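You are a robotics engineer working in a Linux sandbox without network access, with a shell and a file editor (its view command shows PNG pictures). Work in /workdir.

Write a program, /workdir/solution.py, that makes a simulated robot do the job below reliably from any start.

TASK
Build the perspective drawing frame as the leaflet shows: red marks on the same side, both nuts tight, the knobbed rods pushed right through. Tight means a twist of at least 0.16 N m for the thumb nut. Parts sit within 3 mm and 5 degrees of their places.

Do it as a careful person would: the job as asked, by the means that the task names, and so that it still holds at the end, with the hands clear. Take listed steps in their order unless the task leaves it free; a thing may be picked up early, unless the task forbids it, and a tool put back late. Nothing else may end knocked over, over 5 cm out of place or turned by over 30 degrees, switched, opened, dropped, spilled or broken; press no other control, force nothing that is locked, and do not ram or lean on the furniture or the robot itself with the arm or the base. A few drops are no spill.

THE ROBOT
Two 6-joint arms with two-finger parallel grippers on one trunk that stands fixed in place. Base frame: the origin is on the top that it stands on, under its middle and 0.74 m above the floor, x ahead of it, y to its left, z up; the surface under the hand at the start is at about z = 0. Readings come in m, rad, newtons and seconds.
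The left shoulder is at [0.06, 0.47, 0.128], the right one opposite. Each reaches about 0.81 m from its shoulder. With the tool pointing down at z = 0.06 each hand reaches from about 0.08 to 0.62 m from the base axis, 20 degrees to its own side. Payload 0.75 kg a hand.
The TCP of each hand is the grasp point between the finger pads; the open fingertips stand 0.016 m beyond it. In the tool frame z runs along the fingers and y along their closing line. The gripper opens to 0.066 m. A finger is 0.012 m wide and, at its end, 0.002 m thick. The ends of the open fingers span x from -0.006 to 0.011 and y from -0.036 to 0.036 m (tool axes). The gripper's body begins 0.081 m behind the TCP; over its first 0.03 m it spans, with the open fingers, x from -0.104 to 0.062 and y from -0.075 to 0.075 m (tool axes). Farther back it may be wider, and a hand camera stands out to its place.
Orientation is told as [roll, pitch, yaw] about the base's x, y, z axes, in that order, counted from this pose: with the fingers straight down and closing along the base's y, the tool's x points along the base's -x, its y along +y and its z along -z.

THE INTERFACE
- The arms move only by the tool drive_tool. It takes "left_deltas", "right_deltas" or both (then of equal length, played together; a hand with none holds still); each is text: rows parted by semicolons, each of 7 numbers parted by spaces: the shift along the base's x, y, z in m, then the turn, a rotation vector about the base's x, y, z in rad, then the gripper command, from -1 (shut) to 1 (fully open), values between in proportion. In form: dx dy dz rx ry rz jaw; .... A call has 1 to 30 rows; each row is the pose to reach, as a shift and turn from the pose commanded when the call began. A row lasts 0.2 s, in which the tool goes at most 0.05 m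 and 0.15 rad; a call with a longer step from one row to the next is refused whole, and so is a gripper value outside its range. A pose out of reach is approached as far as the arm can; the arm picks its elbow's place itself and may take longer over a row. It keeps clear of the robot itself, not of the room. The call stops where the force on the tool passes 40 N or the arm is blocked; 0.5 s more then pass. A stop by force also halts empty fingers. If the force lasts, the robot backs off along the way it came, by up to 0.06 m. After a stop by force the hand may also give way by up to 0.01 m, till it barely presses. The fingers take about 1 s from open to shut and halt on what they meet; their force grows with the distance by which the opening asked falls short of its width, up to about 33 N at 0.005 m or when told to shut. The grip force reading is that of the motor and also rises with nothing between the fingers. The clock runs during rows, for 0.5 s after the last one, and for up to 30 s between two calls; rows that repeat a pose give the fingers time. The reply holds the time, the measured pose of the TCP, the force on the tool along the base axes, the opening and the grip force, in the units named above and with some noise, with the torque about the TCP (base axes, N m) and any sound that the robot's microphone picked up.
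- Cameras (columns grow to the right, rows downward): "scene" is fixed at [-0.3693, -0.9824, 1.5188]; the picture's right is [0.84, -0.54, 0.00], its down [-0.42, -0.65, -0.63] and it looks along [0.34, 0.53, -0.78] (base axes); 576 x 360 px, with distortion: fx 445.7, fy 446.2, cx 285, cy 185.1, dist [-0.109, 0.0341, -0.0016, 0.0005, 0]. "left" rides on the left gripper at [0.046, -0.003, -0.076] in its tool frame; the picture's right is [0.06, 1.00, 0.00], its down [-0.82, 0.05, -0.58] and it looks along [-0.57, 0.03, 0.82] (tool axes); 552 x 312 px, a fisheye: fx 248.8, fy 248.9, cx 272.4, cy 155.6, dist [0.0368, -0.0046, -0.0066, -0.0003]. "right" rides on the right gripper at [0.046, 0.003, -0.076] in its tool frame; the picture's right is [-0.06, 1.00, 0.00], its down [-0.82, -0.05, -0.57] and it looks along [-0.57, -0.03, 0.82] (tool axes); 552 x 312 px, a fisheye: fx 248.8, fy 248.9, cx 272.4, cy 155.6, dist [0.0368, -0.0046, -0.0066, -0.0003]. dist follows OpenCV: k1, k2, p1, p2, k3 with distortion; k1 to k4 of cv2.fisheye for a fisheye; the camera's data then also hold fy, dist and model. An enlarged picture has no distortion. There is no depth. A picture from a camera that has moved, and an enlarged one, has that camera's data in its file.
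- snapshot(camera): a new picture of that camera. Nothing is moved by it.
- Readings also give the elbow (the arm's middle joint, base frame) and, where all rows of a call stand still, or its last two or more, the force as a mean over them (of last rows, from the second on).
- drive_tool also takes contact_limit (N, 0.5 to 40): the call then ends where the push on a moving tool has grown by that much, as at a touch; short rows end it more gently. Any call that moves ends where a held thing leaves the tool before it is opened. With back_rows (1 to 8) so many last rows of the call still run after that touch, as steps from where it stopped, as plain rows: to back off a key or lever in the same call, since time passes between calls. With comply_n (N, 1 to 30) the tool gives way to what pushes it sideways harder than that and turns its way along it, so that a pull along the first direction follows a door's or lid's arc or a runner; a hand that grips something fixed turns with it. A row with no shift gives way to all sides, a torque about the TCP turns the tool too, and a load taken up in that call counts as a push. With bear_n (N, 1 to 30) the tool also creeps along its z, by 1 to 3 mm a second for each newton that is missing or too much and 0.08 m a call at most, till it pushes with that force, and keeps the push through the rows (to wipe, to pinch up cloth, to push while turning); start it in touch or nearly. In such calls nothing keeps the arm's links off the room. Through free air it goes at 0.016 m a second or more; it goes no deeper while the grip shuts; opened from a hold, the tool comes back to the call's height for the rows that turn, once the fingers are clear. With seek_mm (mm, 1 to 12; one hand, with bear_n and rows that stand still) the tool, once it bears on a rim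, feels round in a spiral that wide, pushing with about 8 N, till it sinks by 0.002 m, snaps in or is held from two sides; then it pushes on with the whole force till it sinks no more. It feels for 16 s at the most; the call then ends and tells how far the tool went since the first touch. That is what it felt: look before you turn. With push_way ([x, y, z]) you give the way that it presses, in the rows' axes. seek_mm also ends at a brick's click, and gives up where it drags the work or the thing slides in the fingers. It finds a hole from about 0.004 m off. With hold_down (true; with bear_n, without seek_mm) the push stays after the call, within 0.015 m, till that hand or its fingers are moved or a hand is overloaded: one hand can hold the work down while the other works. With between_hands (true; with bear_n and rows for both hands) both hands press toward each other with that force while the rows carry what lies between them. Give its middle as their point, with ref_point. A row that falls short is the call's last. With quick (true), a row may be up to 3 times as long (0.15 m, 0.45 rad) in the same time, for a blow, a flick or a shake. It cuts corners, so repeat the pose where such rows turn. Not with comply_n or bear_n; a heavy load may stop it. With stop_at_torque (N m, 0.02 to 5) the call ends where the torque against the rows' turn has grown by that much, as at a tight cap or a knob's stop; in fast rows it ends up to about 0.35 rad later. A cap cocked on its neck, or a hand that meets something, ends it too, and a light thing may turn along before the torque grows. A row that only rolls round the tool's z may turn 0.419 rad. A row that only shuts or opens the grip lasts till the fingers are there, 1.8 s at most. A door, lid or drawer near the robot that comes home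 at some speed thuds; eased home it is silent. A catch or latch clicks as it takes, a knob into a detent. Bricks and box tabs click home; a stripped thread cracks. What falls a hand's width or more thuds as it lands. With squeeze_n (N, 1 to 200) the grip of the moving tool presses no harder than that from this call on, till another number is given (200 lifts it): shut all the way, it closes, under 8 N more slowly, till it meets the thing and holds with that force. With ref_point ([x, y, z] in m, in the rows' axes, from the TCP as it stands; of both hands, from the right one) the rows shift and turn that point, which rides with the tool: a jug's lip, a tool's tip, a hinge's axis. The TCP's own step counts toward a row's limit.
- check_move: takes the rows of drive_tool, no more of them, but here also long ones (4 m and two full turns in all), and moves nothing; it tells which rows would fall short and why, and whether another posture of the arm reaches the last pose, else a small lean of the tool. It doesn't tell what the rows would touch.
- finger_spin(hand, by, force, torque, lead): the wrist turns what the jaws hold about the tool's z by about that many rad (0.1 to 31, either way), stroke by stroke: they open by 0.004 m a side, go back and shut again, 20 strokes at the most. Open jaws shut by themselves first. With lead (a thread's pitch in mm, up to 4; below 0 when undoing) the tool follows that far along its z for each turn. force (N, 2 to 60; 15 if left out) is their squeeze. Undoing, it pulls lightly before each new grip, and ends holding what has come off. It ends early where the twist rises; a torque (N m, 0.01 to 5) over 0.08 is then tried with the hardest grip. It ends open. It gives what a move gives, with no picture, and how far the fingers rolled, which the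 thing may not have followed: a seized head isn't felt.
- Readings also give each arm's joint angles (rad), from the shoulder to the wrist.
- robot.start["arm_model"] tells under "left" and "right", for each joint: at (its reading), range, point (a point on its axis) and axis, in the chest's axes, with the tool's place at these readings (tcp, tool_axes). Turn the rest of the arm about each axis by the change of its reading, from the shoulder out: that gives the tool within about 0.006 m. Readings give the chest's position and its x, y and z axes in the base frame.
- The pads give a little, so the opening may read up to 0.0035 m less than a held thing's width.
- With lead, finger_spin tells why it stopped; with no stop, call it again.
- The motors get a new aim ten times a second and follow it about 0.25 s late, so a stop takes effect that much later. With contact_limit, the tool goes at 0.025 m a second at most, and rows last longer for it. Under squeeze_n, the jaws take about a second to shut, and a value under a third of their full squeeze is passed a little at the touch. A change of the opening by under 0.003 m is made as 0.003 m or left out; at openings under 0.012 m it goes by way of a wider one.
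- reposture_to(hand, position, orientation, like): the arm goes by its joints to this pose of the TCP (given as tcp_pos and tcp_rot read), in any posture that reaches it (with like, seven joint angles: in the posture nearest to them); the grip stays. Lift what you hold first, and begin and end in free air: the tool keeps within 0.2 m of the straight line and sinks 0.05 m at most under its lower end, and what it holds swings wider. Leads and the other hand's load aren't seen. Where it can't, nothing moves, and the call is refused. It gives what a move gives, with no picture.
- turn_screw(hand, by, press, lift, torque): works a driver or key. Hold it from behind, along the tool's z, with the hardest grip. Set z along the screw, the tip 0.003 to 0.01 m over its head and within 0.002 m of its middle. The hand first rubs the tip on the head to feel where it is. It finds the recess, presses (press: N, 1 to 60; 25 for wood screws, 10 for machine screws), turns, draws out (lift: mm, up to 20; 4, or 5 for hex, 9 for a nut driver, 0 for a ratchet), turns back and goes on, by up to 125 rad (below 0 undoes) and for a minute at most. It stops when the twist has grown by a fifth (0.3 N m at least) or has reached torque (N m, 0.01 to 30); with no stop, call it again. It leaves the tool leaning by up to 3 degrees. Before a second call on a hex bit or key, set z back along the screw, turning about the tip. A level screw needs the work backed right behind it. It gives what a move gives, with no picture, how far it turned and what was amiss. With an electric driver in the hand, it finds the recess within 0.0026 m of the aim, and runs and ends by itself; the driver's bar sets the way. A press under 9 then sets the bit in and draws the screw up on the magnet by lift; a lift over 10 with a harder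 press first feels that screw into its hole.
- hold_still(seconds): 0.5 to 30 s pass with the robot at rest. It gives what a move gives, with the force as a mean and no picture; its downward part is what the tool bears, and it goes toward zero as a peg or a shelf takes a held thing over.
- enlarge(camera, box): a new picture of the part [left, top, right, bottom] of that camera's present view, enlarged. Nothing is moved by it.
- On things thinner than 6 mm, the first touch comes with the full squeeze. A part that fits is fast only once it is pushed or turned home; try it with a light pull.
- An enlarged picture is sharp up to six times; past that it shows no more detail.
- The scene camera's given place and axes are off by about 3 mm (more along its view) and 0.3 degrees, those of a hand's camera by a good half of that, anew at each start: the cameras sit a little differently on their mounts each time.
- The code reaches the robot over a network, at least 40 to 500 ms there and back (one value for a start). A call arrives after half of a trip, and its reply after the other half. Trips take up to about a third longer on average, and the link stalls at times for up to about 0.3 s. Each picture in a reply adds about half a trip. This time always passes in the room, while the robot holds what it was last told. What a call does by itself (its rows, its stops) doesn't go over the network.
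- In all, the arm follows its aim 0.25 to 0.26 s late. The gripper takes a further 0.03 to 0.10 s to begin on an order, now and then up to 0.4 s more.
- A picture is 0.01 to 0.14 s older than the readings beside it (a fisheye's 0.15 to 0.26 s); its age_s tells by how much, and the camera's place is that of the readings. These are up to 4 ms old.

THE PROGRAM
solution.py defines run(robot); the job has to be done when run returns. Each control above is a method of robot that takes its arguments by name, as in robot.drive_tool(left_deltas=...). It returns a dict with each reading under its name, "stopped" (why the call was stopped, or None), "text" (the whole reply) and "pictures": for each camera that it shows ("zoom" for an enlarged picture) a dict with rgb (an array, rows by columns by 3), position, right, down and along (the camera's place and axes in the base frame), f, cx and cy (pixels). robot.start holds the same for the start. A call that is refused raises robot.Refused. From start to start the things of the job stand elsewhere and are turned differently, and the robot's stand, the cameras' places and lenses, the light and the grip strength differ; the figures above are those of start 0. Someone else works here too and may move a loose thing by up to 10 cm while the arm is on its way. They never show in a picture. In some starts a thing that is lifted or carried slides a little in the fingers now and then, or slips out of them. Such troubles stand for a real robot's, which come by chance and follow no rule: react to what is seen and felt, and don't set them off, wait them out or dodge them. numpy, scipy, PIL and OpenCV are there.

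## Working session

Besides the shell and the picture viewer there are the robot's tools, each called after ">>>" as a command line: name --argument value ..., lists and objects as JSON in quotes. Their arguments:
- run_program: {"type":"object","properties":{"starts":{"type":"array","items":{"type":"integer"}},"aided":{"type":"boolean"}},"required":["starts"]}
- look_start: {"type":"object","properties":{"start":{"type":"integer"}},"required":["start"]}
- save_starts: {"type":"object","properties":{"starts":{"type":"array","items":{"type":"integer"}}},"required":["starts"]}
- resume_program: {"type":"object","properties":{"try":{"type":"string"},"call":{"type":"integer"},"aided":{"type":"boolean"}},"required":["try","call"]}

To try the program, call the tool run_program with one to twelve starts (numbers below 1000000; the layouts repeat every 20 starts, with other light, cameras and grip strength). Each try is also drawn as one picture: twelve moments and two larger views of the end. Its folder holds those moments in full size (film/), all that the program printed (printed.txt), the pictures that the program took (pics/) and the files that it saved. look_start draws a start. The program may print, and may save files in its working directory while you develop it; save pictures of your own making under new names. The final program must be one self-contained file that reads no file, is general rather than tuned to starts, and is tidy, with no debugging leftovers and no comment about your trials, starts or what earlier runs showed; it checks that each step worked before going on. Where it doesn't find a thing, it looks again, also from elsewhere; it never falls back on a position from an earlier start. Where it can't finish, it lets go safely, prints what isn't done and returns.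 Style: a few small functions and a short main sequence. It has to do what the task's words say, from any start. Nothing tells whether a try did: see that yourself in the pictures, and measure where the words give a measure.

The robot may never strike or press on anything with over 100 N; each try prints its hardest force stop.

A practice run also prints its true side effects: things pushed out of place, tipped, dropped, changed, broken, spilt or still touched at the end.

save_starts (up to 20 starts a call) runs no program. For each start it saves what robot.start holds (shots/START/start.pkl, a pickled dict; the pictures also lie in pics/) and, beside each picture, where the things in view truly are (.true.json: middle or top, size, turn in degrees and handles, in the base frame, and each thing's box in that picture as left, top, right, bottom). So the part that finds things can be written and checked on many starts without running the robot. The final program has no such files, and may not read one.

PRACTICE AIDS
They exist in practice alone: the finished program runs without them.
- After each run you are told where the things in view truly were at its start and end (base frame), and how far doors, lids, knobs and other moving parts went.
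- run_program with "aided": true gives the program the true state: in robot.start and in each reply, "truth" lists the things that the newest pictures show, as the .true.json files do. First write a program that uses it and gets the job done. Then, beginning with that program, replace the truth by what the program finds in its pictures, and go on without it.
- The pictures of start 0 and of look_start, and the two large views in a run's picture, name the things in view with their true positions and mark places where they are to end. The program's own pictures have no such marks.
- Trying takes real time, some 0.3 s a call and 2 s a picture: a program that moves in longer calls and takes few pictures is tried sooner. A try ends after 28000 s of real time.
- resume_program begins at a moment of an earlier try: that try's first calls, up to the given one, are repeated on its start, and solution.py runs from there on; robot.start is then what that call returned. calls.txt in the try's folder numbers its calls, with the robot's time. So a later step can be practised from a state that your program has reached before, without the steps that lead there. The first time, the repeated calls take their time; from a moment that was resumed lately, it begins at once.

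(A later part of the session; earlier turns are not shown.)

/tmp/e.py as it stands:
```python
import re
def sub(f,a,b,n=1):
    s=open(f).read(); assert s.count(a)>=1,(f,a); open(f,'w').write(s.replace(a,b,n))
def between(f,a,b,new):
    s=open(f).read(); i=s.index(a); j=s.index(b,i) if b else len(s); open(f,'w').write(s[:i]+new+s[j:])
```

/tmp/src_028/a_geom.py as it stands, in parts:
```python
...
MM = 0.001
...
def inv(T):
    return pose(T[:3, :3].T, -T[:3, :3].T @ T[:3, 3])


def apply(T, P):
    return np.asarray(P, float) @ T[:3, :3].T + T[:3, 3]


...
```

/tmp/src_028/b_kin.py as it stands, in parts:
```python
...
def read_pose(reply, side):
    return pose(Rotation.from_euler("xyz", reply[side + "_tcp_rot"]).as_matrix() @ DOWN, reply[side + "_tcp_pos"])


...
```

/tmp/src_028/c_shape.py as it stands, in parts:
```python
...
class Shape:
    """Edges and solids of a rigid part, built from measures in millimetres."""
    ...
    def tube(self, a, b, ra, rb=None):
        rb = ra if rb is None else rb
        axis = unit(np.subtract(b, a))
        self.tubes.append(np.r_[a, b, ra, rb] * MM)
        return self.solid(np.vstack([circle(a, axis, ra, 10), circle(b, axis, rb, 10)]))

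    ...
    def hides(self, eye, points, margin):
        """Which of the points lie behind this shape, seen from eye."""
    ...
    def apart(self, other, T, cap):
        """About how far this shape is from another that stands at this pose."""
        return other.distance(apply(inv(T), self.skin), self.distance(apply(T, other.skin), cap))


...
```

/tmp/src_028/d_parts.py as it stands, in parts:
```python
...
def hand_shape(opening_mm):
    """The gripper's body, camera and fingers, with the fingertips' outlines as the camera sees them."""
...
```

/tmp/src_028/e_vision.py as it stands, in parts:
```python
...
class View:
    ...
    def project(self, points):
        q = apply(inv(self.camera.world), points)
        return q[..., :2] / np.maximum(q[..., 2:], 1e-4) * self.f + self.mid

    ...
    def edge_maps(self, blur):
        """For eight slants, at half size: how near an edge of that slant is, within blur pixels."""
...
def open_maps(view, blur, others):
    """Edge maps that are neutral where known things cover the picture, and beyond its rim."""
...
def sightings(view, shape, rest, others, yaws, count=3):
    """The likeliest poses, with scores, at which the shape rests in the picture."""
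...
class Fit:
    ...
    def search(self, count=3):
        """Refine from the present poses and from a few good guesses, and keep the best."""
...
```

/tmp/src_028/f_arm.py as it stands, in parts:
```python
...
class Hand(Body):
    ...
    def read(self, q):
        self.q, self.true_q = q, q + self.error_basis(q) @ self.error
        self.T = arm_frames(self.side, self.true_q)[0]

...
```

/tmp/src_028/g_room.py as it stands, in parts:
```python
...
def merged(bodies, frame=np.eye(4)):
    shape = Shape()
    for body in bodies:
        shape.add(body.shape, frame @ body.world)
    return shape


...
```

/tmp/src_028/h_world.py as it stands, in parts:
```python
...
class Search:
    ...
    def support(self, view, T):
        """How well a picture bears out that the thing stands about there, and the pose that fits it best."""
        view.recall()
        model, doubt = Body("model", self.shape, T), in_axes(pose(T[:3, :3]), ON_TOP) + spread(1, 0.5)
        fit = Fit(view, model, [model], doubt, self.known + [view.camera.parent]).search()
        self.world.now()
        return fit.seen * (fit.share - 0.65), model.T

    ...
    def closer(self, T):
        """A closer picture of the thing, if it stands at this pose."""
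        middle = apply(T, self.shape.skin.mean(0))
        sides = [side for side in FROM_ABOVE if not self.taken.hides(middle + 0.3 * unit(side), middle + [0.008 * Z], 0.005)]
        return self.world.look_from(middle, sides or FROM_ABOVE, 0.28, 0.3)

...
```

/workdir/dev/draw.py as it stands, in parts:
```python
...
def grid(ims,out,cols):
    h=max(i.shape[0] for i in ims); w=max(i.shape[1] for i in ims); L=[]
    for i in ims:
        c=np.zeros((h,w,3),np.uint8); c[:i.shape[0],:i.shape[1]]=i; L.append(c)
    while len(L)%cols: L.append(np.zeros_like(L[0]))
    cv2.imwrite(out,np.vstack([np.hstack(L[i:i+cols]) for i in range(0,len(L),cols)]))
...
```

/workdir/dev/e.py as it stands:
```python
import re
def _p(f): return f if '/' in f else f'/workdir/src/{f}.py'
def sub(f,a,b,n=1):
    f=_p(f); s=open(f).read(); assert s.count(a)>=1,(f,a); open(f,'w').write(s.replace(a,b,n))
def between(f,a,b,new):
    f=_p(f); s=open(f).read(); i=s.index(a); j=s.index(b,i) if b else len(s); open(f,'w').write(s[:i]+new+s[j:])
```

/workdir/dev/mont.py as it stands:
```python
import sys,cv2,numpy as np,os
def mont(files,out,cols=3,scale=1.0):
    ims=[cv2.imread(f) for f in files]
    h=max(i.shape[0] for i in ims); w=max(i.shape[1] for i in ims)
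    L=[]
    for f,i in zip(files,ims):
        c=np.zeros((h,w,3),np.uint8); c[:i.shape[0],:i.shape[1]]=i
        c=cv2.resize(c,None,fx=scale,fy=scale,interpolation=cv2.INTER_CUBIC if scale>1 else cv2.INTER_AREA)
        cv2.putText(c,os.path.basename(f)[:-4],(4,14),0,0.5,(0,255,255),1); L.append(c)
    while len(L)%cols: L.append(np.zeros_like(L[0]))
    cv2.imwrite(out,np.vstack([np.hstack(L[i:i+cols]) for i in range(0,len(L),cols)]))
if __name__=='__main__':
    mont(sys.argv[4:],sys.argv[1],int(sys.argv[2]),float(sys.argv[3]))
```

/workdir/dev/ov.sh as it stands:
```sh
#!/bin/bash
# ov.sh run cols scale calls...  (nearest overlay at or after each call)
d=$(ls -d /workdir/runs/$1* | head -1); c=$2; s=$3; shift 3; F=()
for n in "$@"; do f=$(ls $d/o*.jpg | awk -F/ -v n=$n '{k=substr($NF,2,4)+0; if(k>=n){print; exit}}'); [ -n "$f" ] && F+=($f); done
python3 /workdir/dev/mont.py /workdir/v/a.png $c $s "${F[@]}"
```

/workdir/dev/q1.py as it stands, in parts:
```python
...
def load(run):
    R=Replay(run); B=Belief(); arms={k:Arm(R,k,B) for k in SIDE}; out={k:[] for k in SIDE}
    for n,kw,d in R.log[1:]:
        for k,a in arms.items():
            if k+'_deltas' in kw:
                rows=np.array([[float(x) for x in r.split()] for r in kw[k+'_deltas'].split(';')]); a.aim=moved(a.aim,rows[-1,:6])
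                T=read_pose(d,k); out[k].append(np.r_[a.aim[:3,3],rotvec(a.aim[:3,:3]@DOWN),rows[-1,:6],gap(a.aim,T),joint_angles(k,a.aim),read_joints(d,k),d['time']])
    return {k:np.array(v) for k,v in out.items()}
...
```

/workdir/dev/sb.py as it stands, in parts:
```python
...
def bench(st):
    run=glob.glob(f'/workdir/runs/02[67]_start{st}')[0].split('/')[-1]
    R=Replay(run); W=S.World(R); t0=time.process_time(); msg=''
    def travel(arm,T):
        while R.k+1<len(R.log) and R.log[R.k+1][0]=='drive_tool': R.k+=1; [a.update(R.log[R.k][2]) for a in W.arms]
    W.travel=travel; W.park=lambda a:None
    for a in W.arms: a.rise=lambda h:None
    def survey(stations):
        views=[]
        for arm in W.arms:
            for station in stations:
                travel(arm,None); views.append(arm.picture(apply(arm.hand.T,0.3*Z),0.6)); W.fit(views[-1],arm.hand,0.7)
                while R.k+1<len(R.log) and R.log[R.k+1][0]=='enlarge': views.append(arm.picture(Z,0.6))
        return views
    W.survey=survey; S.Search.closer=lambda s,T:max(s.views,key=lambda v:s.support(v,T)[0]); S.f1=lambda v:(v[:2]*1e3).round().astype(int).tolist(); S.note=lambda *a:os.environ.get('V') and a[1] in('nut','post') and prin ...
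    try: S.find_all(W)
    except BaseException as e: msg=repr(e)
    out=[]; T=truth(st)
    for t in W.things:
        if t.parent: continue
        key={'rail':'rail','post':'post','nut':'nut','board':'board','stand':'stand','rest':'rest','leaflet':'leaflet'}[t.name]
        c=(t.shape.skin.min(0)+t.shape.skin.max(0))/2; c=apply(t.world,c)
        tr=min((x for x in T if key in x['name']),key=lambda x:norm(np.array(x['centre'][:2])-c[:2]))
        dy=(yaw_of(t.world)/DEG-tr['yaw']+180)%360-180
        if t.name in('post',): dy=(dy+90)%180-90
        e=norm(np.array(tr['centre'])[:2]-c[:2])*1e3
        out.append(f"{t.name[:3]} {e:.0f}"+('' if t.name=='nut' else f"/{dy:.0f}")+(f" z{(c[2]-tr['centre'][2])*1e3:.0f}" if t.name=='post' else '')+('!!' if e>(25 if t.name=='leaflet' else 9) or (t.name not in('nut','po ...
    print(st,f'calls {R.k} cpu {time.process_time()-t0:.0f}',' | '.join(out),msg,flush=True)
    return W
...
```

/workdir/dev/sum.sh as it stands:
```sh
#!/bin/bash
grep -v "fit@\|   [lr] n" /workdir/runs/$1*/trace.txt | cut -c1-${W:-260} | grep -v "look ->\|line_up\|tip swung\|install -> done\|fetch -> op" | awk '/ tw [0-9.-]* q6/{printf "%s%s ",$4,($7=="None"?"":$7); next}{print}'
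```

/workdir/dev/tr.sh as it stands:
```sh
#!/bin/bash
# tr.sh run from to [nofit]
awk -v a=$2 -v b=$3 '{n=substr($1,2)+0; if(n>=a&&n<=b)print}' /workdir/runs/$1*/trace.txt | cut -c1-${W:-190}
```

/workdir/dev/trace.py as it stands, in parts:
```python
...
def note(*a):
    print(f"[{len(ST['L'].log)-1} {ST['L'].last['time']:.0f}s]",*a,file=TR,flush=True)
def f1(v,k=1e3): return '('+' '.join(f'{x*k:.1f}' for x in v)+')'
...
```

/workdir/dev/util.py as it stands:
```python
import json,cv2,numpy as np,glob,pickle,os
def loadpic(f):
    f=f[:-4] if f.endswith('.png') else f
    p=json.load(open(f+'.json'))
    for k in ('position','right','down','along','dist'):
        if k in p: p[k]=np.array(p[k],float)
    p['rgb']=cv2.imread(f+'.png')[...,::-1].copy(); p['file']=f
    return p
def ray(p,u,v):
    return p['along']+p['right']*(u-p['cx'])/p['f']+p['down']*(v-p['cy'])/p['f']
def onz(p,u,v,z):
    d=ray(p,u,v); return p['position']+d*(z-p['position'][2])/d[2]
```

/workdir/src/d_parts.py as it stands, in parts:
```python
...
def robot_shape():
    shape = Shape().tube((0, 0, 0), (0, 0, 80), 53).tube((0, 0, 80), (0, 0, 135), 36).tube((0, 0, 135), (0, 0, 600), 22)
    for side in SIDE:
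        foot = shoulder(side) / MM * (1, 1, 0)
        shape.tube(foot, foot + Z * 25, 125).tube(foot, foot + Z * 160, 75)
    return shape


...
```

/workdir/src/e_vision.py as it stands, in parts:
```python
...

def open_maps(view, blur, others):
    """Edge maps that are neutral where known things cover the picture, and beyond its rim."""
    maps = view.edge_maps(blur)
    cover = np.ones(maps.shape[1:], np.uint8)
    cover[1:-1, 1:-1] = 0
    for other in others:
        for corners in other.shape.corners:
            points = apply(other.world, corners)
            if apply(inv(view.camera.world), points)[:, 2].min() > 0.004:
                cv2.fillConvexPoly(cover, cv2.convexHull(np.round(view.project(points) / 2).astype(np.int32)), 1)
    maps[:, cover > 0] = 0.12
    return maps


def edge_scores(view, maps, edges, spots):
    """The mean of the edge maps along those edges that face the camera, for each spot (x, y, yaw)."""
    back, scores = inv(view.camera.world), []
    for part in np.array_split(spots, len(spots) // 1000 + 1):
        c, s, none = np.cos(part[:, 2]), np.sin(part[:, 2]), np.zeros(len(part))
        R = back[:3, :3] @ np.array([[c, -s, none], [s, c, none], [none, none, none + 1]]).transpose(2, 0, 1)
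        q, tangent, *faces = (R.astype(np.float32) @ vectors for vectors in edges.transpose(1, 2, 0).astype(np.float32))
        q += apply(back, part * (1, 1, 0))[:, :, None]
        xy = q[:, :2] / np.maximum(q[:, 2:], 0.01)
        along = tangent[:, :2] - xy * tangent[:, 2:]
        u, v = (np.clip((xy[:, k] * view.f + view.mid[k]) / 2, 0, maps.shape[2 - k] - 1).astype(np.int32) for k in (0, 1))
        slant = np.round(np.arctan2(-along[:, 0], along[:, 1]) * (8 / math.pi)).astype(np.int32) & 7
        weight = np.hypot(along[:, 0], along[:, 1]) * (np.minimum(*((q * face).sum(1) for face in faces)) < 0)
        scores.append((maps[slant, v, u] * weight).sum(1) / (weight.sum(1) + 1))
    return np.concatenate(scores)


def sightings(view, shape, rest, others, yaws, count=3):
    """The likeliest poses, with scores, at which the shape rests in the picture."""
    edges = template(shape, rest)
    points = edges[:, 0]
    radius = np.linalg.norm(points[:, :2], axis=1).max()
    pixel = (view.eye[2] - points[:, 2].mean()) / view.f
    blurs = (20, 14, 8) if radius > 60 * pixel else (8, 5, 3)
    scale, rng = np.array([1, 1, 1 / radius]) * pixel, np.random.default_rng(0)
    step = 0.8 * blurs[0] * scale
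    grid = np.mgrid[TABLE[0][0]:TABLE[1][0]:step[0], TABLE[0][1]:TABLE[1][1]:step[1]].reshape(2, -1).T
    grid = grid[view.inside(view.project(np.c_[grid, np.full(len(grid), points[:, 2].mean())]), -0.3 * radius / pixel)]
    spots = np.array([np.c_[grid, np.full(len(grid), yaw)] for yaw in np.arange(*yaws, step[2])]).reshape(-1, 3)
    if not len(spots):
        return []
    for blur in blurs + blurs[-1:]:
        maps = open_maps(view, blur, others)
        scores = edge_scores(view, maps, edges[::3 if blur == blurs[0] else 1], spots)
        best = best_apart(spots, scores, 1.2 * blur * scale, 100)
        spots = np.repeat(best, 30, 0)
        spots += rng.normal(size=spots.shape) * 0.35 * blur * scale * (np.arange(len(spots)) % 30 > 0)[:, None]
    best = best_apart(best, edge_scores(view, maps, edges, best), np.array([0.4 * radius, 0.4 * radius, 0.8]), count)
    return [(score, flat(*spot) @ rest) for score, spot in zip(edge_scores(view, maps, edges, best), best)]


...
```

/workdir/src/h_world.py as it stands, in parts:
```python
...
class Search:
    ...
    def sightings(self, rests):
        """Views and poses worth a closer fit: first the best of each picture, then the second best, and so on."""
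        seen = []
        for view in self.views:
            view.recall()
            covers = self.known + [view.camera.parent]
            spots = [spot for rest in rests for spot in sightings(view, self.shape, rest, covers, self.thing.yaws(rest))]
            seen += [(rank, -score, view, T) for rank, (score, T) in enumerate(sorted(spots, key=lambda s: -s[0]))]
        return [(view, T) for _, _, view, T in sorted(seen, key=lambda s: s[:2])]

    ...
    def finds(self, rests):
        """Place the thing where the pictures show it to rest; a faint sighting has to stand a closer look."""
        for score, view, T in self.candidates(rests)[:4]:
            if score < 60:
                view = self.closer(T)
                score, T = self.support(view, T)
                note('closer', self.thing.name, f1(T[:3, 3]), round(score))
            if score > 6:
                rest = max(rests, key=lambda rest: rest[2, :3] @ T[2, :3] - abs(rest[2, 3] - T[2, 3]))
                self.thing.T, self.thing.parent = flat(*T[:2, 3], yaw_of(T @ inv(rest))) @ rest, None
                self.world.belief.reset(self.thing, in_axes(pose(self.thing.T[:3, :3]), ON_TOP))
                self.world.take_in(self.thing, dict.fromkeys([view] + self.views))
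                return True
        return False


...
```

View /workdir/v/a.png

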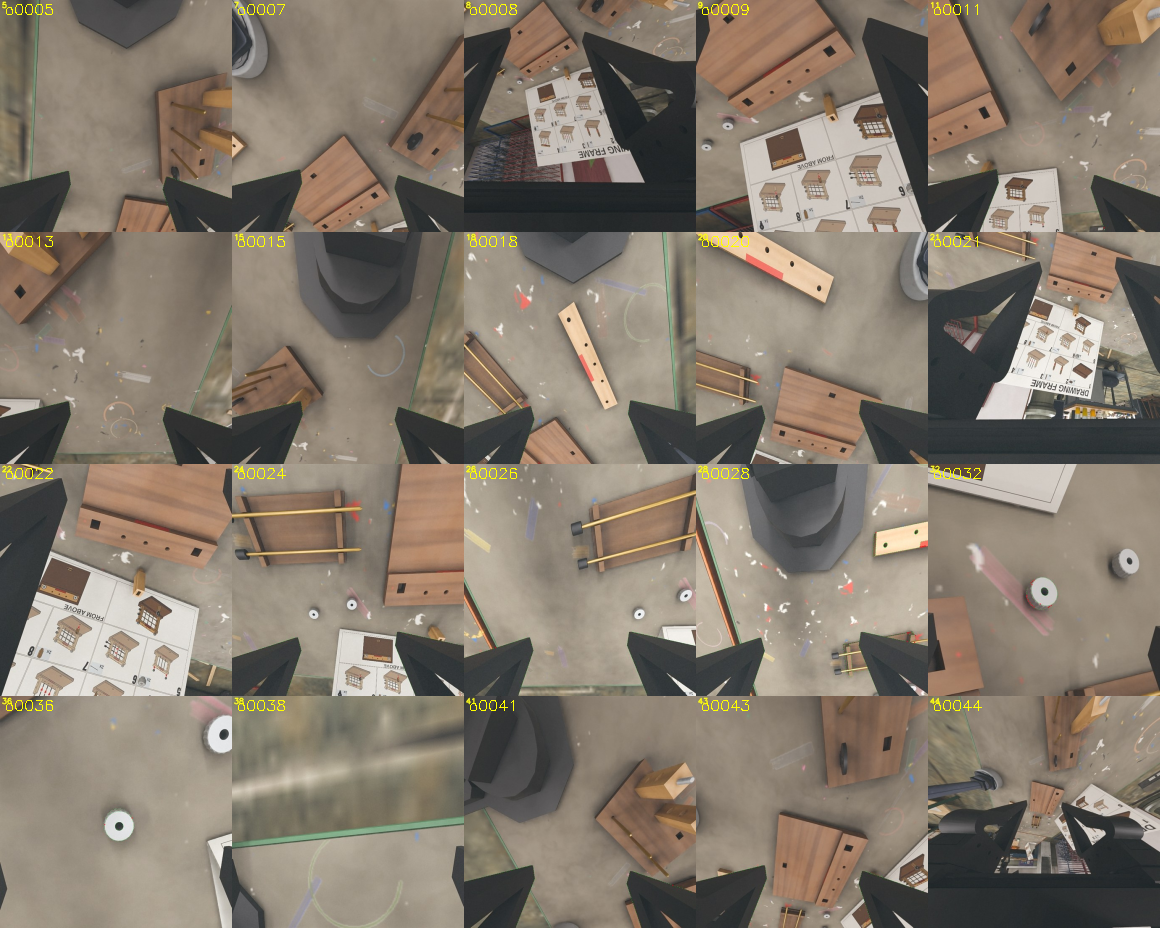

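```bash
cd /workdir; python3 dev/mont.py v/a.png 4 0.5 $(ls runs/029_start276/o*.jpg | sed -n '8,9p;12,14p;16p;25,26p'); cat dev/rec.py
```

```text
from base import *
import json
class Replay:
    """Gives back the logged replies of a run, in order."""
    class Refused(Exception): pass
    class End(BaseException): pass
    def __init__(s,run):
        s.dir=glob.glob(f'/workdir/runs/{run}*')[0]; s.log=pickle.load(open(s.dir+'/log.pkl','rb')); s.k=0
        zooms=iter(sorted(glob.glob(s.dir+'/pics/*_zoom.png'),key=lambda f:int(os.path.basename(f).split('_')[0])))
        for n,kw,d in s.log:
            if n=='enlarge': d['pictures']['zoom']['file']=next(zooms,None)
        s.start=s.log[0][2]
        for c,p in s.start['pictures'].items(): p['rgb']=np.zeros((312,552,3),np.uint8)
    def get(s,k):
        d=s.log[k][2]
        if s.log[k][0]=='enlarge':
            p=dict(d['pictures']['zoom']); p['rgb']=cv2.imread(p['file'])[...,::-1].copy(); d={**d,'pictures':{'zoom':p}}
        return d
    def __getattr__(s,name):
        def call(**kw):
            s.k+=1
            if s.k>=len(s.log) or s.log[s.k][0]!=name: raise s.End(f'{s.k} {name}')
            return s.get(s.k)
        return call
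def truth(start): return json.load(open(f'/workdir/shots/{start%20}/pics/000_scene.true.json'))['things']
def survey_views(run):
    R=Replay(run); B=Belief(); arms={k:Arm(R,k,B) for k in SIDE}; views=[]
    for k,(n,kw,d) in enumerate(R.log[1:],1):
        if n=='enlarge':
            a=arms[kw['camera']]; p=R.get(k)['pictures']['zoom']; a.hand.read(joint_angles(a.side,camera_pose(p)@inv(a.mount))); v=View(p,a.camera); v.arm=a; views.append(v)
        elif 'left_opening' in d:
            for a in arms.values(): a.update(d)
    return B,arms,views
```

View /workdir/v/a.png

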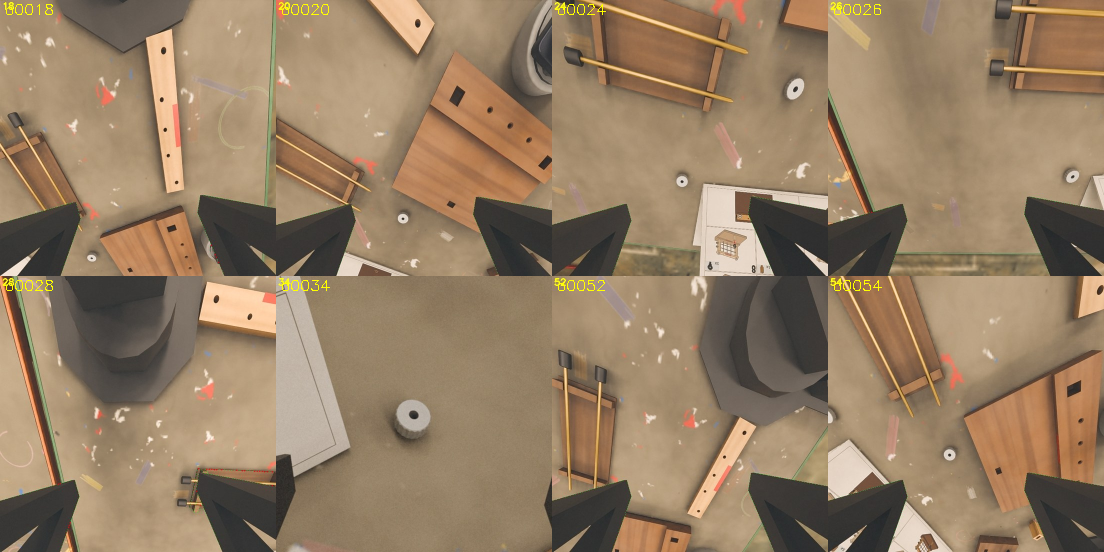

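```bash
cd /workdir; python3 - <<'E'
exec(open('/workdir/dev/e.py').read())
sub('d_parts','shape.tube(foot, foot + Z * 25, 125)','shape.tube(foot, foot + Z * 25, 108, 80)')
between('e_vision','def open_maps','def edge_scores','''def open_maps(view, blur, covers):
    """Edge maps that count for half where known things cover the picture, and are neutral at its rim."""
    maps = view.edge_maps(blur)
    cover = np.zeros(maps.shape[1:], np.uint8)
    for points in covers.corners:
        if apply(inv(view.camera.world), points)[:, 2].min() > 0.004:
            cv2.fillConvexPoly(cover, cv2.convexHull(np.round(view.project(points) / 2).astype(np.int32)), 1)
    maps[:, cover > 0] = 0.04 + maps[:, cover > 0] / 2
    maps[:, [0, -1]] = maps[:, :, [0, -1]] = 0.12
    return maps


''')
sub('e_vision','def sightings(view, shape, rest, others, yaws, count=3):','def sightings(view, shape, rest, covers, yaws, count=3):')
sub('e_vision','''    spots = np.array([np.c_[grid''','''    grid = grid[~covers.hides(view.eye, np.c_[grid, np.full(len(grid), points[:, 2].min() + 2 * MM)], 0)]
    spots = np.array([np.c_[grid''')
sub('e_vision','open_maps(view, blur, others)\n','open_maps(view, blur, covers)\n')
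sub('h_world','covers = self.known + [view.camera.parent]','covers = merged(self.known + [view.camera.parent])')
sub('h_world','''            if score < 60:
                view = self.closer(T)
                score, T = self.support(view, T)
                note('closer', self.thing.name, f1(T[:3, 3]), round(score))
            if score > 6:
''','''            if score < 60:
                view = self.closer(T)
                close, T = self.support(view, T)
                note('closer', self.thing.name, f1(T[:3, 3]), round(close))
                score = close + np.clip(score, 0, 16)
            if score > 10:
''')
E
sed -i "s#runs/02\[67\]_start#runs/02[6-9]_start#" dev/sb.py; ls runs | grep "^02[6-9]" | tr '\n' ' '
cd dev; export OMP_NUM_THREADS=1; (python3 sb.py 262 276 241 242 243 220 221 222 223 224 225 226 227 228 229 > /tmp/o1 2>&1 &) ; (python3 sb.py 230 231 232 233 234 235 236 237 238 239 240 244 245 248 279 > /tmp/o2 2>&1 &); W=150 ./sum.sh 028_start240 | tail -42
```

```text
026_start220 026_start221 026_start222 026_start223 026_start224 026_start225 026_start226 026_start227 026_start228 026_start229 027_start230 027_start231 027_start232 027_start233 027_start234 027_start235 027_start236 027_start237 027_start238 027_start239 028_start240 028_start241 028_start242 028_start243 028_start244 028_start245 028_start246 028_start247 028_start248 028_start249 029_start262 029_start266 029_start273 029_start276 029_start279 [339 956s] fetch nut (441.6 -141.2 10.8) yaw -4.6 z (-0.0 0.0 1.0) by right tilt 0 w 24 cost 2.3 cpu 345
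[355 995s] peck nut (2.1 0.9 5.9)
[357 1003s]    stroke (1.7 2.4 6.7) op 0.0218 tw 0.04 height 5.9 None
[367 1026s]    stroke (1.3 0.7 4.1) op 0.0218 tw 0.11 height 5.0 None
[378 1052s]    stroke (0.5 2.1 3.7) op 0.0218 tw 0.09 height 4.1 None
[388 1075s]    stroke (0.5 2.1 2.5) op 0.0218 tw 0.10 height 3.2 None
[397 1095s]    stroke (0.9 0.8 2.0) op 0.0218 tw 0.08 height 2.4 None
[407 1119s]    stroke (0.5 1.7 0.7) op 0.0218 tw 0.07 height 1.5 None
[417 1142s]    stroke (0.1 1.1 0.2) op 0.0218 tw -0.05 height 0.7 stopped in row 20 (right hand): the torque grew by the amount asked; the commanded p
0.17 0.19 0.21 0.24 0.23 0.26 0.28 0.31 0.31 0.38 0.35 0.39 [441 1172s] install ===== nut
[441 1172s] fetch nut (468.3 -283.9 10.8) yaw 5.0 z (-0.0 0.0 1.0) by right tilt 0 w 24 cost 2.1 cpu 357
[450 1201s] put_down (190.0 -24.6 25.0)
[460 1225s] fetch nut (187.4 -26.6 35.8) yaw -112.5 z (0.0 0.0 1.0) by left tilt 0 w 24 cost 2.5 cpu 361
[481 1279s] peck nut (0.1 -0.5 4.0)
[483 1289s]    stroke (-0.5 -1.0 7.9) op 0.0215 tw 0.06 height 5.9 None
[494 1320s]    stroke (3.3 -1.4 4.9) op 0.0 tw 0.07 height 5.0 None
[505 1347s]    stroke (-1.6 0.4 4.5) op 0.0 tw 0.08 height 4.1 None
[516 1379s]    stroke (1.3 -5.3 3.4) op 0.0 tw 0.09 height 3.3 None
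[523 1392s] TROUBLE in install the left arm was stopped: stopped in row 10 (left hand): the force on the tool passed its limit at 40 N (the readings a
[523 1392s] recover keep=True
[553 1437s] install ===== nut
[553 1437s] push_home nut
[553 1437s] TROUBLE in push_home the nut cannot be gripped to push it home
[553 1437s] TROUBLE in install the nut cannot be gripped to push it home
[553 1437s] recover keep=False
[582 1489s] install ===== nut
[582 1489s] push_home nut
[582 1489s] fetch nut (305.2 33.2 187.3) yaw -96.4 z (0.0 -0.0 1.0) by left tilt 0 w 24 cost 2.0 cpu 385
[594 1519s] TROUBLE in fetch the fingers missed the nut
[594 1519s] TROUBLE in push_home the fingers missed the nut
[594 1519s] TROUBLE in install the fingers missed the nut
[594 1519s] recover keep=True
[622 1573s] install ===== nut
[622 1573s] push_home nut
[622 1573s] TROUBLE in push_home the nut cannot be gripped to push it home
[622 1573s] TROUBLE in install the nut cannot be gripped to push it home
[622 1573s] recover keep=False
[651 1626s] install ===== nut
[651 1626s] push_home nut
[651 1626s] TROUBLE in push_home the nut cannot be gripped to push it home
[651 1626s] TROUBLE in install the nut cannot be gripped to push it home
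[652 1628s] cpu 404.57252180100005
```

```bash
cd /workdir; W=165 dev/tr.sh 028_start240 472 496 | grep -v "fit@.*\(rod\|upr\)" | sed 's/moved //' ; dev/ov.sh 028_start240 4 0.55 474 477 480 487 498 509 520 590
```

```text
[472 1260s]    l n7 to (187.1 -26.8 87.2) miss (-0.8 0.3 -1.0)(0.1 0.2 0.0) F(0.2 -0.1 -3.5) op 21.1  
[473 1265s]    l n15 to (306.1 32.7 234.3) miss (-0.6 1.1 -10.6)(1.0 -0.0 -0.1) F(-1.4 1.4 -2.3) op 21.1  
[474 1265s]    fit@474 board 1.00x119 (0.2 -0.5 -1.0)(0.0 -0.0 0.2) 
[474 1265s]    fit@474 rail 0.63x114 (1.2 -0.5 -1.1)(0.1 0.4 -0.1) 
[474 1265s]    fit@474 nut 0.95x98 (0.1 0.7 0.1)(-1.6 -0.4 -0.0) 
[474 1265s] look -> True off (-3.5 0.2 29.8)(0.3 -1.1 -0.1)
[475 1268s]    l n8 to (307.2 30.4 208.2) miss (0.3 4.3 4.3)(0.0 -0.9 0.3) F(4.3 -8.3 3.5) op 21.1  
[476 1270s]    l n8 to (307.2 30.4 208.2) miss (-0.9 2.4 4.2)(0.1 0.0 0.0) F(5.0 -7.5 2.8) op 21.1  
[477 1272s]    l n8 to (307.2 30.4 208.2) miss (-0.2 1.5 0.7)(-0.2 -0.3 0.0) F(5.3 -8.3 2.9) op 21.1  
[477 1272s] line_up -> (-1.3 0.7 13.2)
[478 1272s]    fit@478 board 1.00x97 (0.1 0.3 -0.3)(0.0 -0.0 -0.0) 
[478 1272s]    fit@478 rail 0.57x102 (0.2 0.1 0.0)(-0.0 0.0 -0.0) REJECTED
[478 1272s]    fit@478 nut 0.91x98 (0.0 -0.0 0.0)(-0.1 -0.1 0.0) 
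[478 1272s] look -> True off (-1.2 0.6 13.4)(0.1 -0.5 0.0)
[479 1275s]    l n8 to (307.2 30.4 208.2) miss (0.4 0.0 -1.1)(-0.1 -0.1 0.0) F(5.4 -8.4 2.2) op 21.1  
[479 1275s] line_up -> (0.2 0.4 11.4)
[480 1275s]    fit@480 board 0.79x34 (0.0 -0.2 0.0)(-0.0 -0.0 0.0) 
[480 1275s]    fit@480 rail 0.90x39 (-0.3 -0.4 -0.2)(0.0 -0.0 -0.0) 
[480 1275s]    fit@480 nut 0.84x229 (-0.0 0.0 0.1)(-0.4 0.3 -0.0) 
[480 1275s] look -> True off (0.1 0.7 11.5)(-0.5 -0.3 0.0)
[481 1279s]    l n14 to (307.2 30.0 199.1) miss (-0.3 -0.3 4.0)(-0.1 0.1 -0.1) F(5.2 -7.1 4.0) op 21.1 push 
[481 1279s] peck nut (0.1 -0.5 4.0)
[483 1289s]    stroke (-0.5 -1.0 7.9) op 0.0215 tw 0.06 height 5.9 None
[484 1290s]    l n1 to (306.2 29.8 203.5) miss (-2.5 0.4 0.6)(0.7 -0.0 -0.3) F(-4.9 6.6 -8.2) op 21.5 push 
[486 1294s]    l n4 to (304.4 29.1 224.1) miss (-2.5 1.1 -0.6)(0.4 -0.3 -0.2) F(-5.0 8.4 -4.7) op 39.6  
[488 1298s]    fit@488 board 1.00x48 (-0.1 0.1 -0.2)(0.0 0.0 0.2) 
[488 1298s]    fit@488 nut 0.76x138 (-0.2 -0.2 0.1)(0.0 -0.1 -0.0) 
[489 1300s]    l n9 to (307.0 31.4 198.8) miss (-0.1 -2.5 -0.2)(0.3 -0.2 0.2) F(4.8 -8.4 2.4) op 39.6  
[490 1303s]    l n9 to (307.0 31.4 198.8) miss (5.0 2.2 12.8)(-1.1 -0.6 0.2) F(3.7 -4.2 9.3) op 39.6  
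[491 1306s]    l n8 to (307.0 31.4 198.8) miss (1.8 1.8 12.8)(-1.6 -0.6 0.3) F(2.7 -3.2 12.4) op 39.6  
[493 1310s]    l n2 to (306.9 32.7 211.4) miss (0.1 -0.0 1.0)(-0.0 -0.0 0.0) F(-0.1 4.0 9.1) op 0.0 push 
[494 1320s]    stroke (3.3 -1.4 4.9) op 0.0 tw 0.07 height 5.0 None
[495 1321s]    l n1 to (306.7 29.3 211.4) miss (-0.8 -0.3 0.3)(0.4 -0.5 -0.2) F(-3.6 5.8 0.9) op 0.0 push 
```

View /workdir/v/a.png

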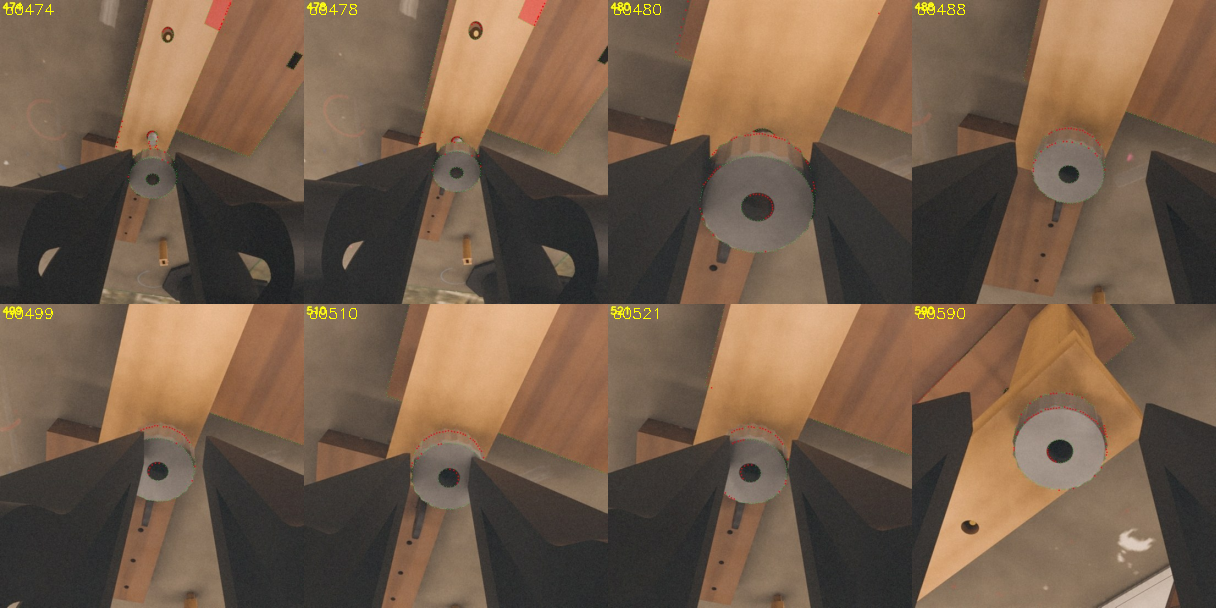

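```bash
cd /workdir; W=170 dev/sum.sh 028_start243 | awk '{n=substr($1,2)+0; if(n>=425)print}' | grep -v "stroke\|found" | cut -c1-150 | head -40; W=165 dev/tr.sh 028_start243 440 449 | grep -v "fit@.*\(rod\|upr\)" | sed 's/moved //'
```

```text
[437 989s] peck rail (-0.5 -0.0 -0.4)
[437 989s] enter -> 24 True (-0.5 -0.0 18.6)
[441 993s] wiggle (5, 0.003) at (-2.7 0.3 11.3)
[444 1001s] wiggle (5, 0.006) at (-1.0 -0.3 11.3)
[447 1009s] press_home -> True (1.4 -0.6 0.7)
[449 1011s] TROUBLE in install a pose is out of the right arm's reach
[449 1011s] recover keep=True
[479 1073s] install ===== rail
[479 1073s] push_home rail
[479 1073s] fetch rail (280.4 19.3 165.0) yaw -96.0 z (-0.0 0.0 1.0) by left tilt 0 w 34 cost 0.1 cpu 241
[491 1098s] press_home -> True (1.3 -0.8 -0.0)
[496 1105s] install ===== nut
[496 1105s] fetch nut (429.1 -105.5 10.8) yaw 23.7 z (-0.0 0.0 1.0) by right tilt 0 w 24 cost 2.1 cpu 244
[515 1153s] peck nut (0.4 0.7 2.7)
[599 1331s] fetch nut (546.2 -181.8 10.8) yaw 6.5 z (-0.0 0.0 1.0) by right tilt 0 w 24 cost 2.2 cpu 258
[608 1361s] put_down (150.0 0.4 25.0)
[618 1387s] fetch nut (152.6 17.7 35.8) yaw -112.5 z (0.0 0.0 1.0) by left tilt 0 w 24 cost 2.2 cpu 262
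[623 1408s] TROUBLE in fetch the nut is not where it was
[623 1408s] TROUBLE in install the nut is not where it was
[623 1408s] recover keep=True
[650 1453s] stays -> nut GONE
[650 1453s] finds -> nut NOT FOUND
[676 1524s] stays -> nut GONE
[676 1524s] finds -> nut NOT FOUND
[676 1524s] TROUBLE in recover lost: nut
[677 1545s] cpu 300.112349942
[440 993s]    r n7 to (279.3 20.1 180.2) miss (0.4 1.0 11.1)(1.8 -0.7 -0.0) F(-2.7 -5.8 11.3) op 33.3 push 
[441 993s]    fit@441 board 1.00x58 (0.2 -0.2 -0.2)(-0.0 0.0 -0.0) 
[441 993s]    fit@441 rail 0.88x288 (0.0 0.3 -0.0)(3.9 -0.5 -0.2) 
[441 993s] look -> True off (-2.7 0.3 11.3)(0.6 5.8 -0.2)
[441 993s] wiggle (5, 0.003) at (-2.7 0.3 11.3)
[442 1000s]    r n26 to (279.4 20.9 191.5) miss (-0.2 -2.2 0.1)(0.1 -0.0 0.2) F(3.5 7.0 6.7) op 33.3 push 
[443 1001s]    r n4 to (279.4 20.9 180.2) miss (-0.1 -0.4 11.3)(1.4 -0.6 0.3) F(1.0 4.1 17.2) op 33.3 push 
[444 1001s]    fit@444 board 1.00x59 (0.3 0.1 -0.1)(0.0 -0.0 -0.0) 
[444 1001s]    fit@444 rail 0.89x280 (-0.0 0.3 -0.0)(4.5 -0.3 -0.2) 
[444 1001s] look -> True off (-1.0 -0.3 11.3)(0.3 6.0 0.1)
[444 1001s] wiggle (5, 0.006) at (-1.0 -0.3 11.3)
[445 1008s]    r n26 to (279.6 21.8 191.4) miss (-1.6 -2.5 -9.2)(-1.0 0.5 0.5) F(2.9 6.8 1.1) op 33.3 push 
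[446 1009s]    r n2 to (279.6 21.8 180.1) miss (-1.0 -1.3 0.8)(0.9 -0.2 0.2) F(2.9 5.2 15.7) op 33.3 push 
[447 1009s]    fit@447 board 1.00x54 (0.2 0.3 0.0)(0.0 -0.0 -0.0) 
[447 1009s]    fit@447 rail 0.91x280 (0.0 -0.1 -0.0)(-0.6 0.1 -0.1) 
[447 1009s] look -> True off (1.4 -0.6 0.7)(-0.1 0.3 0.1)
[447 1009s] press_home -> True (1.4 -0.6 0.7)
[448 1010s]    r n1 to (278.7 20.2 180.9) miss (-0.3 -0.3 0.1)(0.6 -0.2 0.1) F(4.3 9.3 6.8) op 33.3 push 
[449 1011s] TROUBLE in install a pose is out of the right arm's reach
[449 1011s] recover keep=True
```

```bash
cd /workdir; W=165 dev/tr.sh 028_start243 599 623 | grep -v "fit@.*\(rod\|upr\)" | sed 's/moved //' | tail -22; dev/ov.sh 028_start243 4 0.5 610 619 621 623 627 631 640 642
```

```text
[604 1354s]    r n9 to (546.6 -180.9 57.0) miss (-4.6 -2.8 -6.0)(-0.6 0.8 0.2) F(0.7 0.0 2.3) op 42.2  
[605 1354s]    fit@605 nut 0.91x144 (-0.3 0.2 -1.0)(-0.1 0.1 -0.5) 
[606 1358s]    r n16 to (546.5 -180.8 22.0) miss (-3.9 -2.0 -6.5)(-0.5 1.1 -0.0) F(2.2 0.4 0.3) op 42.2  
[607 1359s] fetch -> opening 22.6
[608 1361s]    r n7 to (541.2 -181.7 55.5) miss (-3.6 -1.8 -2.8)(-0.2 0.7 -0.0) F(0.1 -0.1 -2.5) op 22.6  
[608 1361s] put_down (150.0 0.4 25.0)
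[610 1372s]    r n34 to (152.2 2.6 80.4) miss (-2.5 18.1 3.7)(-0.3 -0.7 -0.4) F(0.0 0.7 1.5) op 22.6  
[611 1372s]    fit@611 board 0.99x147 (-2.3 -0.0 0.7)(0.1 0.1 0.1) 
[611 1372s]    fit@611 nut 0.79x108 (-0.8 -0.6 -1.0)(-0.2 0.1 -0.0) 
[612 1375s]    r n10 to (153.1 3.1 49.4) miss (2.8 19.2 7.2)(0.8 -0.4 -0.1) F(0.9 1.1 1.7) op 22.6  
[613 1378s]    r n9 to (153.1 3.1 49.4) miss (2.2 17.8 9.7)(1.8 -0.4 -0.1) F(0.1 1.7 2.7) op 22.6  
[614 1380s]    r n9 to (153.1 3.1 49.4) miss (3.0 17.9 10.9)(2.5 -0.3 -0.1) F(1.2 0.9 2.0) op 22.6  
[615 1383s]    r n10 to (153.1 3.1 40.4) miss (2.8 16.4 14.2)(2.6 -0.4 -0.0) F(0.3 3.6 0.1) op 22.6 push 
[616 1384s]    r n1 to (155.9 19.6 54.6) miss (2.0 11.7 14.2)(2.2 -0.3 -0.0) F(-1.3 -4.2 -1.5) op 22.6 push 
[618 1387s]    r n8 to (156.5 26.3 123.9) miss (3.3 11.2 16.6)(2.3 -0.5 -0.1) F(0.4 -0.8 -2.5) op 40.3  
[618 1387s] fetch nut (152.6 17.7 35.8) yaw -112.5 z (0.0 0.0 1.0) by left tilt 0 w 24 cost 2.2 cpu 262
[620 1398s]    r n38 to (200.0 -420.0 290.0) miss (-6.0 -0.1 17.1)(1.3 -2.9 0.4) F(1.9 1.5 3.1) op 40.3  
[622 1408s]    l n36 to (152.9 17.6 102.0) miss (-8.6 -1.2 2.9)(-2.2 0.0 -0.2) F(0.6 -1.5 1.9) op 41.8  
[623 1408s]    fit@623 nut 0.39x64 (-4.7 10.0 -1.9)(0.7 0.2 -0.0) REJECTED
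[623 1408s] TROUBLE in fetch the nut is not where it was
[623 1408s] TROUBLE in install the nut is not where it was
[623 1408s] recover keep=True
```

View /workdir/v/a.png

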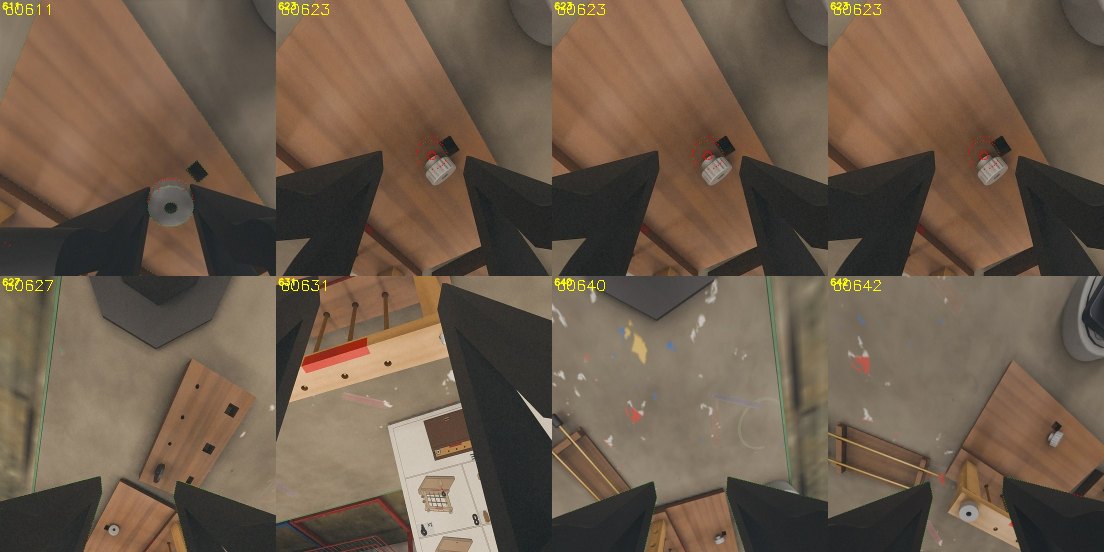

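```bash
cd /workdir; python3 - <<'E'
import pickle,glob,re,collections
L=pickle.load(open('/workdir/runs/028_start243/log.pkl','rb'))
print(L[612][2]['text'][-700:]); print([k for k in L[612][2]])
C=collections.Counter()
for f in glob.glob('/workdir/runs/02[6-9]*/log.pkl'):
    for n,k,r in pickle.load(open(f,'rb')):
        for l in r.get('text','').split('\n'):
            if not re.match(r'(left|right)_|time|chest|picture|(left|right) joints',l): C[re.sub(r'-?[\d.]+','#',l)[:210]]+=1
for k,v in C.most_common(25): print(v,k)
E
```

```text
ft_force: [-0.3, -0.3, 0.7]
left_torque: [0.0, 0.02, 0.02]
left_opening: 0.0518
left_grasp_force: 0.2
left_joint angles: [0.281, -0.654, 0.0, 1.93, 0.063, 1.881, 0.316]
left_elbow: [-0.0699, 0.508, 0.4021]
right_tcp_pos: [0.1556, 0.0143, 0.0592]
right_tcp_rot: [0.042, 0.014, 0.731]
right_force: [0.9, 1.1, 1.7]
right_torque: [-0.08, -0.03, 0.04]
right_opening: 0.0226
right_grasp_force: 32.7
right_joint angles: [1.36, 0.546, 0.0, 1.347, 0.045, 1.237, 0.613]
right_elbow: [0.103, -0.2679, 0.354]
right joints allow a turn about the tool's z of: [2.443, -3.665]
chest position: [0.0, 0.0001, 0.1279]
chest axes: [[1.0, 0.0, 0.0], [0.0, 1.0, 0.0], [0.0, 0.0, 1.0]]
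stops so far: 7, the hardest at 52 N
['stopped', 'text', 'time', 'left_tcp_pos', 'left_tcp_rot', 'left_force', 'left_torque', 'left_opening', 'left_grasp_force', 'left_joint angles', 'left_elbow', 'right_tcp_pos', 'right_tcp_rot', 'right_force', 'right_torque', 'right_opening', 'right_grasp_force', 'right_joint angles', 'right_elbow', "right joints allow a turn about the tool's z of", 'chest position', 'chest axes', 'stops so far', 'truth', 'pictures']
2257 stops so far: #, the hardest at # N
2236 # times; it has an f, cx and cy of its own
1055 stops so far: #
40 stopped in row # (left hand): the force on the tool passed its limit at # N (the readings are from after the stop); the commanded pose is now the measured one
30 stopped in row # (right hand): the force on the tool passed its limit at # N (the readings are from after the stop); the commanded pose is now the measured one
12 stopped in row # (left hand): the arm was blocked; the commanded pose is now the measured one
10 stopped in row # (left hand): the held thing left the tool; the commanded pose is now the measured one
8 right hand out of reach, approached as far as the arm can: row # (row #: the arm is stretched; short by # m and # rad)
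7 stopped in row # (right hand): the arm was blocked; the commanded pose is now the measured one
6 stopped in row # (right hand): the arm was blocked (hand on something outside); the commanded pose is now the measured one
6 left hand out of reach, approached as far as the arm can: row # (row #: joint # at its end (# is at the shoulder); short by # m and # rad)
4 stopped in row # (right hand): the torque grew by the amount asked; the commanded pose is now the measured one
4 right hand out of reach, approached as far as the arm can: row # (row #: the arm would meet the robot's body; short by # m and # rad)
3 right hand out of reach, approached as far as the arm can: row # (row #: joint # at its end (# is at the shoulder); short by # m and # rad)
1 stopped in row # (right hand): the held thing left the tool; the commanded pose is now the measured one
1 heard: thud, thud
1 heard: thud
1 stopped in row # (left hand): the torque grew by the amount asked; the commanded pose is now the measured one
```

```bash
cd /workdir/dev; cat > q0.py <<'E'
from base import *
import re
trunk=Shape().tube((0, 0, 0), (0, 0, 80), 53).tube((0, 0, 80), (0, 0, 135), 36).tube((0, 0, 135), (0, 0, 600), 22)
for f in sorted(glob.glob('/workdir/runs/02[6-9]*/log.pkl')):
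    for i,(n,k,r) in enumerate(pickle.load(open(f,'rb'))):
        m=re.search(r'(left|right) hand out of reach.*',r.get('text',''))
        if m:
            s=m.group(1); T=read_pose(r,s); print(f.split('/')[3][-3:],i,s[0],m.group(0)[57:150],(T[:3,3]*1e3).round(),np.array(r[s+'_tcp_rot']),'cl %.0f'%(1e3*trunk.apart(hand_shape(30),T,0.2)))
E
python3 q0.py; cat /tmp/o1 /tmp/o2
```

```text
240 529 l  row 2 (row 2: joint 5 at its end (1 is at the shoulder); short by 0.01 m and 0.052 rad) [123. 241. 322.] [-0.06  0.37 -1.17] cl 96
240 533 l  row 1 (row 1: joint 5 at its end (1 is at the shoulder); short by 0.023 m and 0.105 rad) [123. 242. 323.] [-0.06  0.37 -1.17] cl 96
240 535 l  row 1 (row 1: joint 5 at its end (1 is at the shoulder); short by 0.024 m and 0.105 rad) [120. 242. 322.] [-0.06  0.38 -1.19] cl 93
240 537 l  row 1 (row 1: joint 5 at its end (1 is at the shoulder); short by 0.024 m and 0.087 rad) [109. 239. 321.] [-0.08  0.39 -1.23] cl 82
240 540 l  row 1 (row 1: joint 5 at its end (1 is at the shoulder); short by 0.018 m and 0.087 rad) [104. 235. 320.] [-0.08  0.39 -1.26] cl 76
240 554 l  row 1 (row 1: joint 5 at its end (1 is at the shoulder); short by 0.019 m and 0.105 rad) [102. 230. 320.] [-0.09  0.39 -1.28] cl 74
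245 443 r : row 8 (row 8: the arm would meet the robot's body; short by 0.009 m and 0.017 rad) [ 177. -272.   70.] [-0.01  1.19 -1.25] cl 200
245 445 r : row 1 (row 1: the arm would meet the robot's body; short by 0.005 m and 0.017 rad) [ 177. -272.   69.] [-0.01  1.18 -1.25] cl 200
245 446 r : row 10 (row 10: the arm would meet the robot's body; short by 0.003 m and 0.0 rad) [ 169. -274.   69.] [-0.09  1.18 -1.33] cl 200
245 447 r : row 13 (row 13: the arm would meet the robot's body; short by 0.005 m and 0.0 rad) [ 166. -275.   69.] [-0.12  1.17 -1.36] cl 200
248 643 r : row 1 (row 1: the arm is stretched; short by 0.013 m and 0.035 rad) [ 527. -378.  339.] [-0.14  0.06  2.43] cl 200
248 658 r : row 6 (row 6: the arm is stretched; short by 0.016 m and 0.122 rad) [ 558. -375.  307.] [-0.12  0.12  2.69] cl 200
248 661 r : row 5 (row 5: the arm is stretched; short by 0.021 m and 0.07 rad) [ 579. -442.  293.] [-0.04  0.17  2.94] cl 200
248 666 r : row 1 (row 1: the arm is stretched; short by 0.008 m and 0.035 rad) [ 578. -447.  292.] [-0.03  0.17  2.95] cl 200
248 669 r : row 10 (row 10: joint 6 at its end (1 is at the shoulder); short by 0.013 m and 0.105 rad) [ 548. -523.  259.] [-0.07  0.06  2.94] cl 200
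248 671 r : row 1 (row 1: joint 6 at its end (1 is at the shoulder); short by 0.008 m and 0.14 rad) [ 549. -523.  260.] [-0.07  0.06  2.94] cl 200
248 675 r : row 23 (row 23: the arm is stretched; short by 0.012 m and 0.035 rad) [ 629. -500.  143.] [ 0.01 -0.1   1.24] cl 200
248 676 r : row 2 (row 2: the arm is stretched; short by 0.015 m and 0.052 rad) [ 632. -488.  136.] [ 0.01 -0.1   1.19] cl 200
248 679 r : row 1 (row 1: the arm is stretched; short by 0.011 m and 0.105 rad) [ 632. -488.  128.] [ 0.03 -0.09  1.22] cl 200
248 680 r : row 1 (row 1: the arm is stretched; short by 0.041 m and 0.0 rad) [ 632. -488.  130.] [ 0.03 -0.09  1.22] cl 200
248 695 r : row 5 (row 5: joint 2 at its end (1 is at the shoulder); short by 0.025 m and 0.07 rad) [ 633. -542.   17.] [ 0.   -0.08  1.24] cl 200
230 calls 26 cpu 47 boa 3/-0 | sta 5/-0 | res 7/-0 | rai 3/-1 | lea 7/-1 | nut 3 | nut 6 | pos 7/-1 z-1 
```

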